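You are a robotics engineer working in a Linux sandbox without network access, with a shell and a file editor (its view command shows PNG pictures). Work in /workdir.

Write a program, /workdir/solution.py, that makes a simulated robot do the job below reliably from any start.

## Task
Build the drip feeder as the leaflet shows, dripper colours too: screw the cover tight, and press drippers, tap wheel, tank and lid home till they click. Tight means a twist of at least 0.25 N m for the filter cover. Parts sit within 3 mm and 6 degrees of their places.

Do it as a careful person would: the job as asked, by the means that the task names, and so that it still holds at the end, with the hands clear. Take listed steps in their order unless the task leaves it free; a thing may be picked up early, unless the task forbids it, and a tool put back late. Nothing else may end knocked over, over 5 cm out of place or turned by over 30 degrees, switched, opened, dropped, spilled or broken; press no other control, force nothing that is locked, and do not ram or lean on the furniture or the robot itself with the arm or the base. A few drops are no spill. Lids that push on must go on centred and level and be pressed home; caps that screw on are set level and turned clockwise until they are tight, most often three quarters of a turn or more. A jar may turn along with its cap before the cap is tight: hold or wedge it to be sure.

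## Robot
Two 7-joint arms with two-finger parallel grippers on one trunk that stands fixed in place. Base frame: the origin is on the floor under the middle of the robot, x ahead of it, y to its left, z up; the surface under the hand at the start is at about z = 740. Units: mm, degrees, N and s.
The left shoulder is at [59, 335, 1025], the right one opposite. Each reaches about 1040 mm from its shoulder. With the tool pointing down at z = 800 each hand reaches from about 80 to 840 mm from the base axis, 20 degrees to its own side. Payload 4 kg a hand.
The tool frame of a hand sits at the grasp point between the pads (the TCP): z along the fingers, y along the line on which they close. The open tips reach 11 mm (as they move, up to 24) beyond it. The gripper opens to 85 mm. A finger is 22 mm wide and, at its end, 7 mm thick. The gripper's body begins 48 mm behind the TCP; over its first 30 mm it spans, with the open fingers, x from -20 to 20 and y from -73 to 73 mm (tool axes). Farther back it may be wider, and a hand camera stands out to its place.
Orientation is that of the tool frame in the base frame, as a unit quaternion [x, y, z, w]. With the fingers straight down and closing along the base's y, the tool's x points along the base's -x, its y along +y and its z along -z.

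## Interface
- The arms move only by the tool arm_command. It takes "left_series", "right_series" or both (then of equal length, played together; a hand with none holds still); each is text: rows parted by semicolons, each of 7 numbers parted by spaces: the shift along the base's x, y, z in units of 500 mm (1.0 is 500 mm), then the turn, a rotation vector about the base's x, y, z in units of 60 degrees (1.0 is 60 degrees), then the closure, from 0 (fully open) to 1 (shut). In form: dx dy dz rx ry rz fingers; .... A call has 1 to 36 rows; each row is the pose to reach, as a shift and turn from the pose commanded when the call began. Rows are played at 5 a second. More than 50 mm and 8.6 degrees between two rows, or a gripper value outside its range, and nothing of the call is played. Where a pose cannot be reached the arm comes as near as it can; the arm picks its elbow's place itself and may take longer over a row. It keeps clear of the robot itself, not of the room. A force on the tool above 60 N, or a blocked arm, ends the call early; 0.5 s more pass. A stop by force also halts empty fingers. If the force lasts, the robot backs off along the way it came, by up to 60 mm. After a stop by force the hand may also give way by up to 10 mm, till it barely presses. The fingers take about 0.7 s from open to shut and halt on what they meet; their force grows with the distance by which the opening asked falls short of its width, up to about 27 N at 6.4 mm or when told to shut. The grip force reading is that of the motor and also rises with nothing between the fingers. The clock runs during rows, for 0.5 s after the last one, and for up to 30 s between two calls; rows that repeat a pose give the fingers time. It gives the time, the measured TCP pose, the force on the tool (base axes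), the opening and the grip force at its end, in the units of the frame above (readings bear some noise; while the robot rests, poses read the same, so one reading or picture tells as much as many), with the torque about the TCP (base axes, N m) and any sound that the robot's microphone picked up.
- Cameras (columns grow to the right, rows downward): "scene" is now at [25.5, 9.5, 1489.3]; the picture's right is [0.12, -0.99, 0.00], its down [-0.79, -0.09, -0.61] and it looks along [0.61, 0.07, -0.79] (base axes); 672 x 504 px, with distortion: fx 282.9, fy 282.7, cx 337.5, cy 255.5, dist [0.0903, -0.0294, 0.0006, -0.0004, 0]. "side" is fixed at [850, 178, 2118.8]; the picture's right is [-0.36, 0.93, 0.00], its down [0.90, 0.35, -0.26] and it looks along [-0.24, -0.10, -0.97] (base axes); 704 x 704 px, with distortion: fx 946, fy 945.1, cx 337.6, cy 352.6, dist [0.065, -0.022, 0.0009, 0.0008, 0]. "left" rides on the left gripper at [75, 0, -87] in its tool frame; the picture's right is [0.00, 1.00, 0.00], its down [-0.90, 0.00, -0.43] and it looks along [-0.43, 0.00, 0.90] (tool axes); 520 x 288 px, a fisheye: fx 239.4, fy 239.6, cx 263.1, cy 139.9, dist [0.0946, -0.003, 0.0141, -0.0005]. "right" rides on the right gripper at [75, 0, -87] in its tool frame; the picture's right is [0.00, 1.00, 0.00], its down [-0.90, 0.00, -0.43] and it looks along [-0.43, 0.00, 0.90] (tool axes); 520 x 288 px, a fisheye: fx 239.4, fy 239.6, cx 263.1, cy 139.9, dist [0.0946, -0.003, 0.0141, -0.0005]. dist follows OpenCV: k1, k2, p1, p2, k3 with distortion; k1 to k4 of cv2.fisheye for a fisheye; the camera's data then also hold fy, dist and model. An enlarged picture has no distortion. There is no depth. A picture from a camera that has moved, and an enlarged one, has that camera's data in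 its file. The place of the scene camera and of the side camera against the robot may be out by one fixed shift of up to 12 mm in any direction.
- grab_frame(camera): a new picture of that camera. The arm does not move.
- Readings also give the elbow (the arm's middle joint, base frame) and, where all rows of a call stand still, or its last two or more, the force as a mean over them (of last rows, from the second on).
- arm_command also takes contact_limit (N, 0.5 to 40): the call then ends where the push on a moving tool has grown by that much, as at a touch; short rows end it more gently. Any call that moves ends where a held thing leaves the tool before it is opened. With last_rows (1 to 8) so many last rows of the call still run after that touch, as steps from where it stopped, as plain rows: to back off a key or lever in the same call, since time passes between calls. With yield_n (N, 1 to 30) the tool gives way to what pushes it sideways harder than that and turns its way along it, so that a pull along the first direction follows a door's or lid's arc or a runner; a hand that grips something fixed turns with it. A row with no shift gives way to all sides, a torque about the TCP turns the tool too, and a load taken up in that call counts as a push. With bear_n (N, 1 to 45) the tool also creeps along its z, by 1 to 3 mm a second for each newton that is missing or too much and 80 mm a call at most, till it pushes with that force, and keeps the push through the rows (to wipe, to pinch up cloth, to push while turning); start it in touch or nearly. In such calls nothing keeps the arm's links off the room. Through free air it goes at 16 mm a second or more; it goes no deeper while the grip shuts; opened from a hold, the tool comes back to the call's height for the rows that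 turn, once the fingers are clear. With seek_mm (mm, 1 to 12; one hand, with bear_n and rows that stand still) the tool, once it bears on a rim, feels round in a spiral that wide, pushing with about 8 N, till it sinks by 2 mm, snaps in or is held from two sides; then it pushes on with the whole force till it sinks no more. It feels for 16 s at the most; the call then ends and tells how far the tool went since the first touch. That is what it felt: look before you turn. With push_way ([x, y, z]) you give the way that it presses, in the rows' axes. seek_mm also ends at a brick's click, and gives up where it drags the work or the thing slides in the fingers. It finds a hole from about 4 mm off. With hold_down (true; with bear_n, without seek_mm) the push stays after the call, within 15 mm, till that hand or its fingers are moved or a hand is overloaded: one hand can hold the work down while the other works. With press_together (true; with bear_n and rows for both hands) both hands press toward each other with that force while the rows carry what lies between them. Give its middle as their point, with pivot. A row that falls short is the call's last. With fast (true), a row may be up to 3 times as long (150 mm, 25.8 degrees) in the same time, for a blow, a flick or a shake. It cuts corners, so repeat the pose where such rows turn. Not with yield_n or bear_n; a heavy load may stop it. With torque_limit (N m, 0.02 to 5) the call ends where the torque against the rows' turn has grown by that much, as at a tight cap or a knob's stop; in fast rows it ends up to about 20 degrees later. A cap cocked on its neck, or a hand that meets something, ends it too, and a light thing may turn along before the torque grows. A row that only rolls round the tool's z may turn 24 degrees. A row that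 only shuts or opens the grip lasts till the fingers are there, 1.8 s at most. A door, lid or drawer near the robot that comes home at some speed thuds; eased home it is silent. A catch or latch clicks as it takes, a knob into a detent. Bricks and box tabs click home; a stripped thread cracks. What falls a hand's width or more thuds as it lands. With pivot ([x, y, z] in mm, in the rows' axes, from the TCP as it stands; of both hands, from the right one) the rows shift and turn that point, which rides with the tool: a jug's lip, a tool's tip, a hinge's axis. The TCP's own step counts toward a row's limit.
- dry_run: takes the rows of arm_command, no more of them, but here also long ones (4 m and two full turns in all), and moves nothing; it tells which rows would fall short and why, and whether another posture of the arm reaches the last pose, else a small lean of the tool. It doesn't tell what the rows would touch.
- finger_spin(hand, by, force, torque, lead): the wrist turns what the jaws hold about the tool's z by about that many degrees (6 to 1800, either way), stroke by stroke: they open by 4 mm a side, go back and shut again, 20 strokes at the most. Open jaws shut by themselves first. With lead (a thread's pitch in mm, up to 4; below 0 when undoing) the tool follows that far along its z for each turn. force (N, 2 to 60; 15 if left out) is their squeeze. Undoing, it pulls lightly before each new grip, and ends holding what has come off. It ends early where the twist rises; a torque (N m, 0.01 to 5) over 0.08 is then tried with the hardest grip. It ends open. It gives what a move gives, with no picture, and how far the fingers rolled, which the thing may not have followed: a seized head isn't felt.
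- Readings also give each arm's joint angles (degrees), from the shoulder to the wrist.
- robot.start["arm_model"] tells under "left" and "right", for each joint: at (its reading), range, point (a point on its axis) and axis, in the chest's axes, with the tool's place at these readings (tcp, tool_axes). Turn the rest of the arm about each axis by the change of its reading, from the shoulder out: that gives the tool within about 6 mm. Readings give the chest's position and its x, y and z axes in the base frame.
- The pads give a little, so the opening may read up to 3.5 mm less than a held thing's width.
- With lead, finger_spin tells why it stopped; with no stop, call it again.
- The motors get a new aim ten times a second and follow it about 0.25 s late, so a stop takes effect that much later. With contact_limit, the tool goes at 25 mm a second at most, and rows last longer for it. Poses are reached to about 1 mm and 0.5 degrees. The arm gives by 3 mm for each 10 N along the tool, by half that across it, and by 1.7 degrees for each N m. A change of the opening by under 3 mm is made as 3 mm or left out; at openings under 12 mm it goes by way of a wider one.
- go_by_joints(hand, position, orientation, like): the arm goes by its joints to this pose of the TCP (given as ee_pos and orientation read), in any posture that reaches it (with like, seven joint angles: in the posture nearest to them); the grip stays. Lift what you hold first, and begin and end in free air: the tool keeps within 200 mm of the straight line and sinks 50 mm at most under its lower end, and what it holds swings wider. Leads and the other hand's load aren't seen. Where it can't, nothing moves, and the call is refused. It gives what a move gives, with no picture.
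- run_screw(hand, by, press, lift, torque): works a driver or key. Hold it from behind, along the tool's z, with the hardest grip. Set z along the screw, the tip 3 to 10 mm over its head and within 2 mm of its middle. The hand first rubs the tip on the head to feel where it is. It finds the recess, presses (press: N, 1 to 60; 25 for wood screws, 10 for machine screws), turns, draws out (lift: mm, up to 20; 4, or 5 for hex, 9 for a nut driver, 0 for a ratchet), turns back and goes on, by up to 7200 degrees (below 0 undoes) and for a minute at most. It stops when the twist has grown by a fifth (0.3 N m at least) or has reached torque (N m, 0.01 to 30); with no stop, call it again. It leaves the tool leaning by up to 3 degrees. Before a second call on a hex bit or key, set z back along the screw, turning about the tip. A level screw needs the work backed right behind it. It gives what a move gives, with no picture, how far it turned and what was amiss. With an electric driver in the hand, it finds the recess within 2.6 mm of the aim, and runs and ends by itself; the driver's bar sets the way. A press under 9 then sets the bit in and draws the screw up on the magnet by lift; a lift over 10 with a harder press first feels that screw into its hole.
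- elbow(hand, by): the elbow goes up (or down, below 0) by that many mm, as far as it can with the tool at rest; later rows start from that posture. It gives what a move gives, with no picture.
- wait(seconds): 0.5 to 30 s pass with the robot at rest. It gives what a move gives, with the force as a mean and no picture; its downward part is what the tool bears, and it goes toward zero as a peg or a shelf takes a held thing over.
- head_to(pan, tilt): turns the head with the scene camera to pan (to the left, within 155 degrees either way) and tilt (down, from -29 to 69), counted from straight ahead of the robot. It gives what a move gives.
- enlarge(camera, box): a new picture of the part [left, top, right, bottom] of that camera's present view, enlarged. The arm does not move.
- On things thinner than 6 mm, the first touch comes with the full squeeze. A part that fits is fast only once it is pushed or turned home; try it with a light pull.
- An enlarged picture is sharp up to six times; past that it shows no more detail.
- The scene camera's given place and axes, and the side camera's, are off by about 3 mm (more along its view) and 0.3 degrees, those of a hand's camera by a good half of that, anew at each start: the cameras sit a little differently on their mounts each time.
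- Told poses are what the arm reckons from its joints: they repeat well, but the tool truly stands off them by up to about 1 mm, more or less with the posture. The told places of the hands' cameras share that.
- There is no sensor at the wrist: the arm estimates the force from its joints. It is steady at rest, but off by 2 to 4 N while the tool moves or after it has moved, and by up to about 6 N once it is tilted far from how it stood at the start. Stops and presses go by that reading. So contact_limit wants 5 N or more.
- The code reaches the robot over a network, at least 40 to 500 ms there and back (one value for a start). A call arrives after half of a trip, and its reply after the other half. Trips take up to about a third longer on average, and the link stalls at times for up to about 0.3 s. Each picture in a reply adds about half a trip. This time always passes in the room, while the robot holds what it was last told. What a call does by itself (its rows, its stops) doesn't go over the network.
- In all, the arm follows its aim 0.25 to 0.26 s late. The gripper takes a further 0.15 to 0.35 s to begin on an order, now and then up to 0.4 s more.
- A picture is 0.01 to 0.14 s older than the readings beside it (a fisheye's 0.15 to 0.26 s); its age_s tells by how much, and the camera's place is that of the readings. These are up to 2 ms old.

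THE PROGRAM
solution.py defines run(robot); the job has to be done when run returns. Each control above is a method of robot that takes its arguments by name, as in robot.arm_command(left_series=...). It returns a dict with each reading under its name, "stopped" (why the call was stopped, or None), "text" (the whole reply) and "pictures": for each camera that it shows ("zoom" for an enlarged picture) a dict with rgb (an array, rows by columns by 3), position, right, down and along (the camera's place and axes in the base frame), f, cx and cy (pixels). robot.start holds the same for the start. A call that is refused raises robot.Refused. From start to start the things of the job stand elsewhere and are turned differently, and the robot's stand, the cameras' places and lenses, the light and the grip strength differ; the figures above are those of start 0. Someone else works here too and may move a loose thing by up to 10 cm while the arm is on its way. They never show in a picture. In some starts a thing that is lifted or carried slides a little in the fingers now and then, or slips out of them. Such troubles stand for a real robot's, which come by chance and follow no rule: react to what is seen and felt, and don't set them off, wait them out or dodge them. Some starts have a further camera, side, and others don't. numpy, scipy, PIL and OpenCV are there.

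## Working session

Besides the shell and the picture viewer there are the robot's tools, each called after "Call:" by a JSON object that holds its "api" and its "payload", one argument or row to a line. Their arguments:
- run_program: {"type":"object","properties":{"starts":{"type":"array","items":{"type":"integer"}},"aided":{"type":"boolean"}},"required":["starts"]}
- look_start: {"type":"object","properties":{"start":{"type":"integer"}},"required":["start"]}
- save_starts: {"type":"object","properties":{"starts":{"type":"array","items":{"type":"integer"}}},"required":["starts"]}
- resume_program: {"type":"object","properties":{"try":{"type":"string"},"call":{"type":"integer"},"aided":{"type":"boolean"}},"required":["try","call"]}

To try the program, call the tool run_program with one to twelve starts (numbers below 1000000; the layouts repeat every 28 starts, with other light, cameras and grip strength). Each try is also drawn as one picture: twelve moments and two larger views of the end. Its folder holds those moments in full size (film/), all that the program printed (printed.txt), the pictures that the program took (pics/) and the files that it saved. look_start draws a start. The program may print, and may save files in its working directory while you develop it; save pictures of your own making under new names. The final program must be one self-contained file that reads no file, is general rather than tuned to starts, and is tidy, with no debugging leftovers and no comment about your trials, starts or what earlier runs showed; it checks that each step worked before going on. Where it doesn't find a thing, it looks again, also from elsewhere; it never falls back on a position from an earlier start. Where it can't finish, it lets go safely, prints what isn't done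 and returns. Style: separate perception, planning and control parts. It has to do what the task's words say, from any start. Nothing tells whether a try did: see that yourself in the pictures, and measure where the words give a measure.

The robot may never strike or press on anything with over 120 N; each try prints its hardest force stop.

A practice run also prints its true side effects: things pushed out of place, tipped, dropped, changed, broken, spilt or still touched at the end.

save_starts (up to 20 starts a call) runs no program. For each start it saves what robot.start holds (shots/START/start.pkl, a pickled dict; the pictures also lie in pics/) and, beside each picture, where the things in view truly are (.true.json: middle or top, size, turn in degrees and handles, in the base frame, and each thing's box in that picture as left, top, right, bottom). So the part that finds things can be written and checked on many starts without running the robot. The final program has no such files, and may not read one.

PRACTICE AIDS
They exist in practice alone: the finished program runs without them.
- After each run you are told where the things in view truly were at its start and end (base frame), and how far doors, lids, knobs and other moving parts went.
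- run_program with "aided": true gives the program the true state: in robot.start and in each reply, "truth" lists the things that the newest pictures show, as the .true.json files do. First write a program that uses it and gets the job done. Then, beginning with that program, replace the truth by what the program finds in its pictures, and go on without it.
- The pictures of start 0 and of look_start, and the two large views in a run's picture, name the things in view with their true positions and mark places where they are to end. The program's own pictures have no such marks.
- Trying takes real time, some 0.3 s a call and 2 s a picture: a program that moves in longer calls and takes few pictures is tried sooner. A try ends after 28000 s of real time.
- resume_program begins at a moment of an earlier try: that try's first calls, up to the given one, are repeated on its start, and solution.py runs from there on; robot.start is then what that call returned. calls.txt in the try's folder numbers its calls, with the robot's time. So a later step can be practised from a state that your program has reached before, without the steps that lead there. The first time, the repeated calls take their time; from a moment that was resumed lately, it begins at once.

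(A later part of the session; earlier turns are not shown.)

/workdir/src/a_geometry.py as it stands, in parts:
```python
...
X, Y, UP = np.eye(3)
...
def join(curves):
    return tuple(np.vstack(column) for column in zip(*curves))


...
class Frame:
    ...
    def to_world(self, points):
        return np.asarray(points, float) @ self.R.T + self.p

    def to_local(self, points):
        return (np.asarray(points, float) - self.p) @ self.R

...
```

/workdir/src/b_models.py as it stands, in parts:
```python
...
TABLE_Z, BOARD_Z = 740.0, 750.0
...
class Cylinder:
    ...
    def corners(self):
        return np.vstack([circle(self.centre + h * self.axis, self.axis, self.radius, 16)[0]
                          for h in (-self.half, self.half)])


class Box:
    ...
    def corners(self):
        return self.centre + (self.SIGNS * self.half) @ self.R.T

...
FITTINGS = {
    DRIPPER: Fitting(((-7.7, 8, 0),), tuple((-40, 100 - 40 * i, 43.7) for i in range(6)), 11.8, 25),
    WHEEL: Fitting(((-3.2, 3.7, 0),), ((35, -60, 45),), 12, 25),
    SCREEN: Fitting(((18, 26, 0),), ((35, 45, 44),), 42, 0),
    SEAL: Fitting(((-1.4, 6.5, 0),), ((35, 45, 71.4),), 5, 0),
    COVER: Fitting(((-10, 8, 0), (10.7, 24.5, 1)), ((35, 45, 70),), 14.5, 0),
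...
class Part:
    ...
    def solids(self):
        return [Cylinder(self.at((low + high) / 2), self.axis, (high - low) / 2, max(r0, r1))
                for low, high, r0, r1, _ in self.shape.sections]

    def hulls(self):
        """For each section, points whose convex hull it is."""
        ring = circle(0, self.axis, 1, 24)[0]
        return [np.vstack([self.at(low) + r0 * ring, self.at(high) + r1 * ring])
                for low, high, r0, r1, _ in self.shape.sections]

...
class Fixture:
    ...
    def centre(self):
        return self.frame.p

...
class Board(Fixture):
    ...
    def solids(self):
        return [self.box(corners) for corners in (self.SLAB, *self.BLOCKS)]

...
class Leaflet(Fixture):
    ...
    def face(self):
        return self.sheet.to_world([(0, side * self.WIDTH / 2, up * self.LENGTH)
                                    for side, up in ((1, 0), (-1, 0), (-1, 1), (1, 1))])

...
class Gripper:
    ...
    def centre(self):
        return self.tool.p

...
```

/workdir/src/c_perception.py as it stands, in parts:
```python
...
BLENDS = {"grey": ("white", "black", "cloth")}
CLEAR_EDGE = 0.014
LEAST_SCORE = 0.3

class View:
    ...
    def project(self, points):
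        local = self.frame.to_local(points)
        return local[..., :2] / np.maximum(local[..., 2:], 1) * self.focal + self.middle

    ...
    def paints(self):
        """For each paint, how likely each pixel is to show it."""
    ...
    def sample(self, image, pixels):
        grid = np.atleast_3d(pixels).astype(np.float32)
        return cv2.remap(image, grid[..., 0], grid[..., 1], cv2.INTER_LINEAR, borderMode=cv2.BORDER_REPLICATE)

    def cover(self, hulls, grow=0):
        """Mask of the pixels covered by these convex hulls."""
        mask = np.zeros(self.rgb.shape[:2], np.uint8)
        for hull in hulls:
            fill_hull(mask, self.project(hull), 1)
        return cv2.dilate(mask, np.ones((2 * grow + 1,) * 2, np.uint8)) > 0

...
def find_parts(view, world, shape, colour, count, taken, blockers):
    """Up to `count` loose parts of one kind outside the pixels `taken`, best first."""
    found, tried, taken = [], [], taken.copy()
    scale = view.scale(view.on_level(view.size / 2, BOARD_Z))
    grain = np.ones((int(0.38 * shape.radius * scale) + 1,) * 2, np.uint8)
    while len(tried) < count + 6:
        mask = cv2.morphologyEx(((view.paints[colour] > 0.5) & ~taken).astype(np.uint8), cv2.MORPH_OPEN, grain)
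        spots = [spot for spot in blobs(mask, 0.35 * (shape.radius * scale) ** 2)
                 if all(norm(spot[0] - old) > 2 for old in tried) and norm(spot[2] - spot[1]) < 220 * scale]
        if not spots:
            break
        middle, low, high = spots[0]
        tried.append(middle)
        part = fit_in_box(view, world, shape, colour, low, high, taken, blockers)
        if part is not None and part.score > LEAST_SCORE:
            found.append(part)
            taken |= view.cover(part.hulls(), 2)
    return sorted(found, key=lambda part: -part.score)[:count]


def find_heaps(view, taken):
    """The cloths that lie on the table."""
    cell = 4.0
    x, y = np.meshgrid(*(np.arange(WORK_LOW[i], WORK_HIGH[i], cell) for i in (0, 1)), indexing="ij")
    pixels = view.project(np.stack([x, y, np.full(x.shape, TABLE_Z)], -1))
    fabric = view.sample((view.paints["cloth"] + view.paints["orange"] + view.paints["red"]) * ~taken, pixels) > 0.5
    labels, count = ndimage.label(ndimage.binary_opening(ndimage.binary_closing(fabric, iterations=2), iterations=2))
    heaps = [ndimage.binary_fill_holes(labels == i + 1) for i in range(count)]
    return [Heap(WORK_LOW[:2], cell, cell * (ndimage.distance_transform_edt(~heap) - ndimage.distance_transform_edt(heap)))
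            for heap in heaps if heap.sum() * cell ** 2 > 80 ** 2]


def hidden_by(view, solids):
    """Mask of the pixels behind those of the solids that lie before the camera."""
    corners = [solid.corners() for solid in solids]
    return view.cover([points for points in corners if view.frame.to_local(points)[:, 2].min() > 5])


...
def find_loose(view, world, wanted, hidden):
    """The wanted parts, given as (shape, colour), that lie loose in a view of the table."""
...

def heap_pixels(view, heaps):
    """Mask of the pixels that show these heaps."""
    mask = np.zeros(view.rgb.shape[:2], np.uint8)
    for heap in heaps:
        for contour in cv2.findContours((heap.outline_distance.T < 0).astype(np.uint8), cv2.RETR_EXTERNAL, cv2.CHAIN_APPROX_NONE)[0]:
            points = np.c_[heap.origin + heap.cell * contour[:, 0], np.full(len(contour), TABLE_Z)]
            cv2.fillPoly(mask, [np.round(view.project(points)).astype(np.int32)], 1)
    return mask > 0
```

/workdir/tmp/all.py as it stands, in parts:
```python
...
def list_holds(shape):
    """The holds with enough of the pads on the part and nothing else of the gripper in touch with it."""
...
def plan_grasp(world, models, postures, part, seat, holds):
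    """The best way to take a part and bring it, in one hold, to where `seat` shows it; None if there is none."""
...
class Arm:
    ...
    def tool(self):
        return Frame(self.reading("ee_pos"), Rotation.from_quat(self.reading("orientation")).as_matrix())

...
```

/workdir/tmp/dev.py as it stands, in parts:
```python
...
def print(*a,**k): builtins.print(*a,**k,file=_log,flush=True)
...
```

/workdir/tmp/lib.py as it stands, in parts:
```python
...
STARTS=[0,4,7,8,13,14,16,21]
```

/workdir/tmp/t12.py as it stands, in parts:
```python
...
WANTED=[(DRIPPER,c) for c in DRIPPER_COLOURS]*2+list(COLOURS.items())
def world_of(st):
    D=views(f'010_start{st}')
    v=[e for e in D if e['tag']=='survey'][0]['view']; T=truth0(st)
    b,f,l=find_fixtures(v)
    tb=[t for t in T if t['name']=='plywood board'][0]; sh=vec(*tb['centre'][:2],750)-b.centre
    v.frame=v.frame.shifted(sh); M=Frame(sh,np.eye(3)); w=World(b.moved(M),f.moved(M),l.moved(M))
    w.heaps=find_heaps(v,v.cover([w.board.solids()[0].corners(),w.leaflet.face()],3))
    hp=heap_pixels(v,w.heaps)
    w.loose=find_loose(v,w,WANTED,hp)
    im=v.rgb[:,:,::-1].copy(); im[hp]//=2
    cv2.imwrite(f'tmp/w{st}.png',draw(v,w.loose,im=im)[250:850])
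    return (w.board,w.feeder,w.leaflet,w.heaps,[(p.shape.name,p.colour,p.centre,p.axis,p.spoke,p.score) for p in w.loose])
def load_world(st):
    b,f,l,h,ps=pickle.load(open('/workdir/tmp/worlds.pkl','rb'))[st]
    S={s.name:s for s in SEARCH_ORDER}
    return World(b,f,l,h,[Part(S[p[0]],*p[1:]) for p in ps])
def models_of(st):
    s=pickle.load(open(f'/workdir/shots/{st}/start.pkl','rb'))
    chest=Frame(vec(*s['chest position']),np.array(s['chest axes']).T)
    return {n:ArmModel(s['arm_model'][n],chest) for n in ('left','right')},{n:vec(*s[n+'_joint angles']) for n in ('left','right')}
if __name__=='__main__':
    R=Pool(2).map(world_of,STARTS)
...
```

View /workdir/tmp/m1.png

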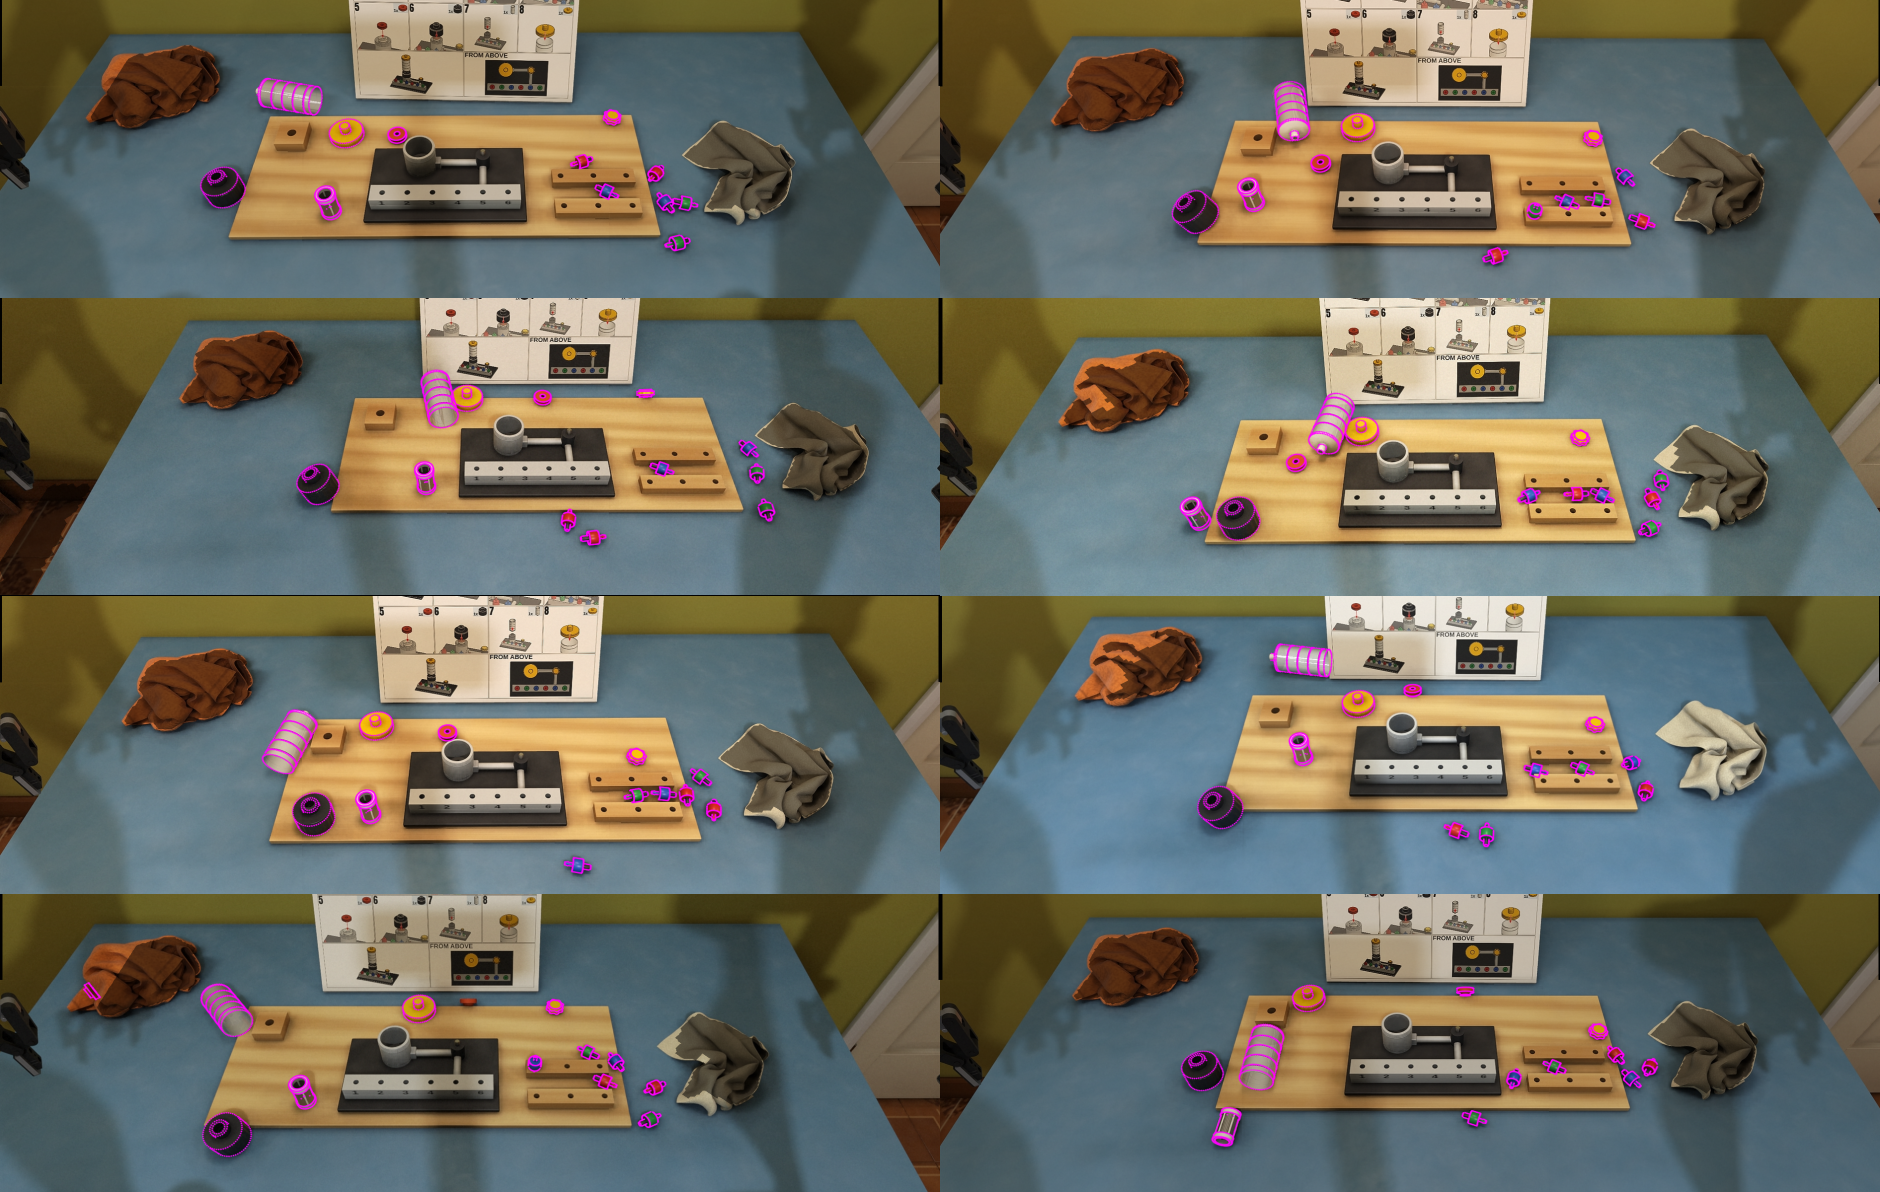

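```bash
cd /workdir && python3 - <<'E'
p='src/c_perception.py'; s=open(p).read()
i=s.index('\n\ndef heap_pixels'); s=s[:i]
s=s.replace('''        if part is not None and part.score > LEAST_SCORE:
            found.append(part)
            taken |= view.cover(part.hulls(), 2)
''','''        if part is None:
            continue
        inner, outer = (view.cover(part.hulls(), grow) for grow in (2, 2 + int(5 * scale)))
        part.score *= 1 - (view.paints[colour] * ~taken)[outer & ~inner].mean()
        if part.score > LEAST_SCORE:
            found.append(part)
            taken |= inner
''')
s=s.replace('''def find_heaps(view, taken):
    """The cloths that lie on the table."""
    cell = 4.0
''','''def find_heaps(view, world):
    """The cloths: whatever large thing lies on the table and is not of the kit."""
    cell, known = 4.0, hidden_by(view, world.solids()[1:])
''')
s=s.replace('''view.sample((view.paints["cloth"] + view.paints["orange"] + view.paints["red"]) * ~taken, pixels) > 0.5''',
 '''view.sample(sum(view.paints[paint] for paint in FABRICS) * ~known, pixels) > 0.5''')
s=s.replace("ndimage.binary_opening(ndimage.binary_closing(fabric, iterations=2), iterations=2)","ndimage.binary_opening(ndimage.binary_closing(fabric, iterations=2), iterations=3)")
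s=s.replace('CLEAR_EDGE = 0.014\n','FABRICS = ("cloth", "white", "wood", "orange", "red")\nCLEAR_EDGE = 0.014\n')
open(p,'w').write(s)
p='tmp/t12.py'; s=open(p).read()
s=s.replace('''    w.heaps=find_heaps(v,v.cover([w.board.solids()[0].corners(),w.leaflet.face()],3))
    hp=heap_pixels(v,w.heaps)
    w.loose=find_loose(v,w,WANTED,hp)
''','''    w.loose=find_loose(v,w,WANTED,False)
    w.heaps=find_heaps(v,w)
    hp=heap_pixels(v,w.heaps)
''')
s=s.replace('def world_of','''def heap_pixels(view, heaps):
    mask = np.zeros(view.rgb.shape[:2], np.uint8)
    for heap in heaps:
        for contour in cv2.findContours((heap.outline_distance.T < 0).astype(np.uint8), cv2.RETR_EXTERNAL, cv2.CHAIN_APPROX_NONE)[0]:
            points = np.c_[heap.origin + heap.cell * contour[:, 0], np.full(len(contour), TABLE_Z)]
            cv2.fillPoly(mask, [np.round(view.project(points)).astype(np.int32)], 1)
    return mask > 0
def world_of''').replace("2,940","2,640")
open(p,'w').write(s)
E
cat > tmp/t13.py <<'E'
from t12 import *
def seat_of(w,p,i=0): return replace(p,centre=w.feeder.frame.to_world(FITTINGS[p.shape].places[i]),axis=UP)
def one(st):
    w=load_world(st); models,q=models_of(st); out=[f'== {st}']
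    for k,p in enumerate(sorted(w.loose,key=lambda p:list(FITTINGS).index(p.shape))):
        t=time.time(); s=seat_of(w,p,k if k<6 else 0)
        g=plan_grasp(w,models,q,p,s,list_holds(p.shape))
        if g is None: out.append(f'{p.name:14} NONE {p.centre.round()} {p.axis} {time.time()-t:.1f}s')
        else:
            ax=g.tool.R.T@p.axis
            out.append(f'{p.name:14} {g.arm[0]} c{g.cost:.1f} lean {np.degrees(np.arctan2(ax[0],-ax[2])):.0f} mid {g.tool.to_local(p.centre)[::2].round(1)} w{g.width:.0f}/{g.opening:.0f} z {g.tool.R[:,2].round(1)} gz {g.goal.R[:,2].round(1)} {time.time()-t:.1f}s')
        w.loose.remove(p); w.built.append(s)
    return '\n'.join(out)
if __name__=='__main__':
    t=time.time(); print({s.name:len(list_holds(s)) for s in FITTINGS},time.time()-t)
    for r in Pool(2).map(one,[int(a) for a in sys.argv[1:]] or STARTS): print(r)
E
export OMP_NUM_THREADS=1 OPENBLAS_NUM_THREADS=1; python3 tmp/t12.py; python3 tmp/t13.py 0 7 14 16
```

```text
0 4 12 [83, 69, 86, 85, 83, 66, 88, 75, 87, 60, 69, 83]
4 4 12 [78, 74, 78, 69, 86, 79, 92, 74, 90, 66, 45, 69]
7 3 12 [84, 72, 88, 82, 80, 80, 83, 57, 85, 68, 67, 77]
8 4 12 [69, 66, 85, 83, 80, 71, 87, 75, 88, 61, 70, 71]
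13 4 12 [87, 80, 85, 80, 81, 77, 91, 75, 81, 63, 80, 79]
14 2 12 [74, 72, 80, 72, 82, 73, 88, 74, 68, 61, 82, 59]
16 4 12 [76, 63, 80, 73, 78, 69, 87, 72, 38, 65, 73, 81]
21 2 12 [80, 75, 90, 79, 80, 75, 86, 76, 59, 64, 84, 78]
{'dripper': 399, 'tap wheel': 341, 'filter screen': 345, 'orange seal': 345, 'filter cover': 521, 'feed tank': 1009, 'tank lid': 509} 0.8263053894042969
== 0
blue dripper   NONE [ 522. -301.  750.] [0.91 0.42 0.02] 2.1s
blue dripper   NONE [ 537. -205.  760.] [-0.52 -0.86  0.02] 2.5s
green dripper  r c6.3 lean 57 mid [-3.6 23.9] w21/31 z [ 0.1 -0.5 -0.8] gz [-0.3  0.8 -0.5] 2.5s
green dripper  r c5.3 lean -55 mid [ 3.6 23.9] w21/37 z [ 0.1  0.6 -0.8] gz [ 0.8 -0.  -0.6] 1.9s
red dripper    NONE [ 582. -297.  750.] [-0.73  0.69 -0.01] 1.2s
red dripper    NONE [ 601. -170.  760.] [-0.34  0.94 -0.01] 0.9s
tap wheel      r c1.1 lean -0 mid [-0.  19.8] w32/48 z [ 0.  0. -1.] gz [ 0.  0. -1.] 3.8s
filter screen  l c1.8 lean -0 mid [ 0.  43.7] w30/46 z [ 0.  0. -1.] gz [ 0.  0. -1.] 6.7s
orange seal    l c2.0 lean -0 mid [-0.  24.1] w32/48 z [-0.  0. -1.] gz [ 0.  0. -1.] 4.6s
filter cover   l c0.4 lean -0 mid [0.  9.2] w59/75 z [ 0.  0. -1.] gz [ 0.  0. -1.] 6.6s
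feed tank      l c2.0 lean 57 mid [-8.4 19.7] w54/70 z [ 0.1  0.6 -0.8] gz [-0.3 -0.8 -0.5] 3.0s
tank lid       l c1.4 lean 0 mid [ 0.  26.4] w18/34 z [-0. -0. -1.] gz [ 0.  0. -1.] 4.3s
== 7
blue dripper   r c5.4 lean 77 mid [-7.1 20.3] w21/37 z [ 0.2  0.1 -1. ] gz [ 0.9 -0.3 -0.2] 2.3s
blue dripper   NONE [ 587. -309.  760.] [-0.45 -0.89  0.02] 0.9s
green dripper  r c5.6 lean 57 mid [-3.6 23.9] w21/37 z [-0.5  0.  -0.8] gz [-0.3  0.8 -0.5] 1.0s
green dripper  r c5.4 lean 67 mid [-7.1 22.3] w21/37 z [-0.4  0.1 -0.9] gz [-0.5  0.8 -0.4] 0.6s
red dripper    r c7.3 lean 67 mid [-3.6 23.8] w21/37 z [-0.3  0.2 -0.9] gz [-0.2  0.9 -0.4] 1.2s
red dripper    r c4.5 lean -35 mid [ 0.1 23.9] w21/37 z [-0.1  0.8 -0.6] gz [ 0.3 -0.5 -0.8] 2.4s
tap wheel      r c2.9 lean 57 mid [-3.7 19.6] w32/48 z [ 0.1  0.3 -0.9] gz [-0.1  0.8 -0.5] 0.7s
filter screen  r c1.9 lean 0 mid [ 0.  43.7] w30/46 z [ 0.  0. -1.] gz [ 0.  0. -1.] 6.0s
orange seal    r c2.6 lean 10 mid [-0.4 24. ] w32/48 z [ 0.1  0.2 -1. ] gz [-0.   0.2 -1. ] 1.8s
filter cover   l c0.6 lean 0 mid [-0.   9.2] w59/75 z [-0.  -0.2 -1. ] gz [ 0.  0. -1.] 6.1s
feed tank      r c1.8 lean 57 mid [-8.4 19.7] w54/70 z [ 0.5  0.1 -0.8] gz [-0.3  0.8 -0.5] 5.6s
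tank lid       l c2.2 lean 10 mid [-1.  26.3] w18/34 z [ 0.1 -0.1 -1. ] gz [ 0.1 -0.1 -1. ] 3.4s
== 14
blue dripper   NONE [ 580. -172.  761.] [-0.34 -0.94  0.03] 1.3s
blue dripper   r c7.0 lean 77 mid [-7.1 22.3] w21/37 z [-0.2  0.4 -0.9] gz [ 1.  -0.  -0.2] 0.9s
green dripper  r c5.5 lean 67 mid [-7.1 22.3] w21/37 z [-0.4  0.  -0.9] gz [ 0.9 -0.  -0.4] 0.9s
green dripper  NONE [ 583. -251.  761.] [-0.52 -0.85  0.03] 1.3s
red dripper    r c4.6 lean 67 mid [-7.1 22.3] w21/37 z [-0.1 -0.3 -0.9] gz [-0.5  0.8 -0.4] 3.1s
red dripper    r c6.2 lean 77 mid [-7.1 22.3] w21/37 z [-0.1  0.2 -1. ] gz [ 0.6  0.7 -0.2] 0.9s
tap wheel      r c1.1 lean 0 mid [ 0.  19.8] w32/48 z [-0. -0. -1.] gz [ 0.  0. -1.] 2.5s
filter screen  l c1.9 lean -0 mid [-0.  43.7] w30/46 z [ 0.  0. -1.] gz [ 0.  0. -1.] 3.5s
orange seal    l c3.1 lean 45 mid [-8.8 21.3] w32/48 z [ 0.1 -0.7 -0.7] gz [-0.1 -0.7 -0.7] 1.0s
filter cover   l c0.8 lean 0 mid [0.  9.2] w59/75 z [ 0.2 -0.1 -1. ] gz [ 0.  0. -1.] 5.3s
feed tank      l c2.3 lean 77 mid [-9.7 18.5] w54/70 z [ 0.4  0.2 -0.9] gz [-0.2 -1.  -0.2] 1.8s
tank lid       l c1.8 lean 10 mid [-1.  26.3] w18/34 z [-0.  -0.2 -1. ] gz [ 0.  -0.2 -1. ] 5.2s
== 16
blue dripper   NONE [ 579. -221.  760.] [0.9  0.43 0.01] 0.9s
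blue dripper   r c1.4 lean 0 mid [-0.  20.4] w21/37 z [ 0. -0. -1.] gz [ 0.  0. -1.] 5.2s
green dripper  r c5.2 lean -55 mid [ 3.6 23.9] w21/37 z [-0.2  0.5 -0.8] gz [ 0.8 -0.  -0.6] 2.1s
green dripper  r c7.1 lean 77 mid [-7.1 22.3] w21/31 z [-0.3 -0.1 -1. ] gz [ 0.5  0.8 -0.2] 0.9s
red dripper    r c4.6 lean 67 mid [-7.1 22.3] w21/37 z [ 0.2 -0.4 -0.9] gz [-0.6  0.7 -0.4] 2.0s
red dripper    NONE [ 537. -197.  760.] [-0.48 -0.88  0.01] 1.4s
tap wheel      r c1.1 lean 0 mid [-0.  19.8] w32/48 z [ 0.  0. -1.] gz [ 0.  0. -1.] 3.2s
filter screen  l c1.8 lean -0 mid [ 0.  43.7] w30/46 z [ 0.  0. -1.] gz [ 0.  0. -1.] 5.7s
orange seal    NONE [730. 763. 752.] [ 0.11 -0.29 -0.95] 0.1s
filter cover   l c0.8 lean 10 mid [0.2 9.2] w59/75 z [ 0.1 -0.1 -1. ] gz [-0.1 -0.2 -1. ] 6.2s
feed tank      l c1.9 lean 45 mid [-7.1 23.3] w54/70 z [ 0.4  0.5 -0.8] gz [-0.2 -0.7 -0.7] 5.1s
tank lid       l c1.6 lean -0 mid [ 0.  26.4] w18/34 z [-0. -0. -1.] gz [ 0.  0. -1.] 4.8s
```

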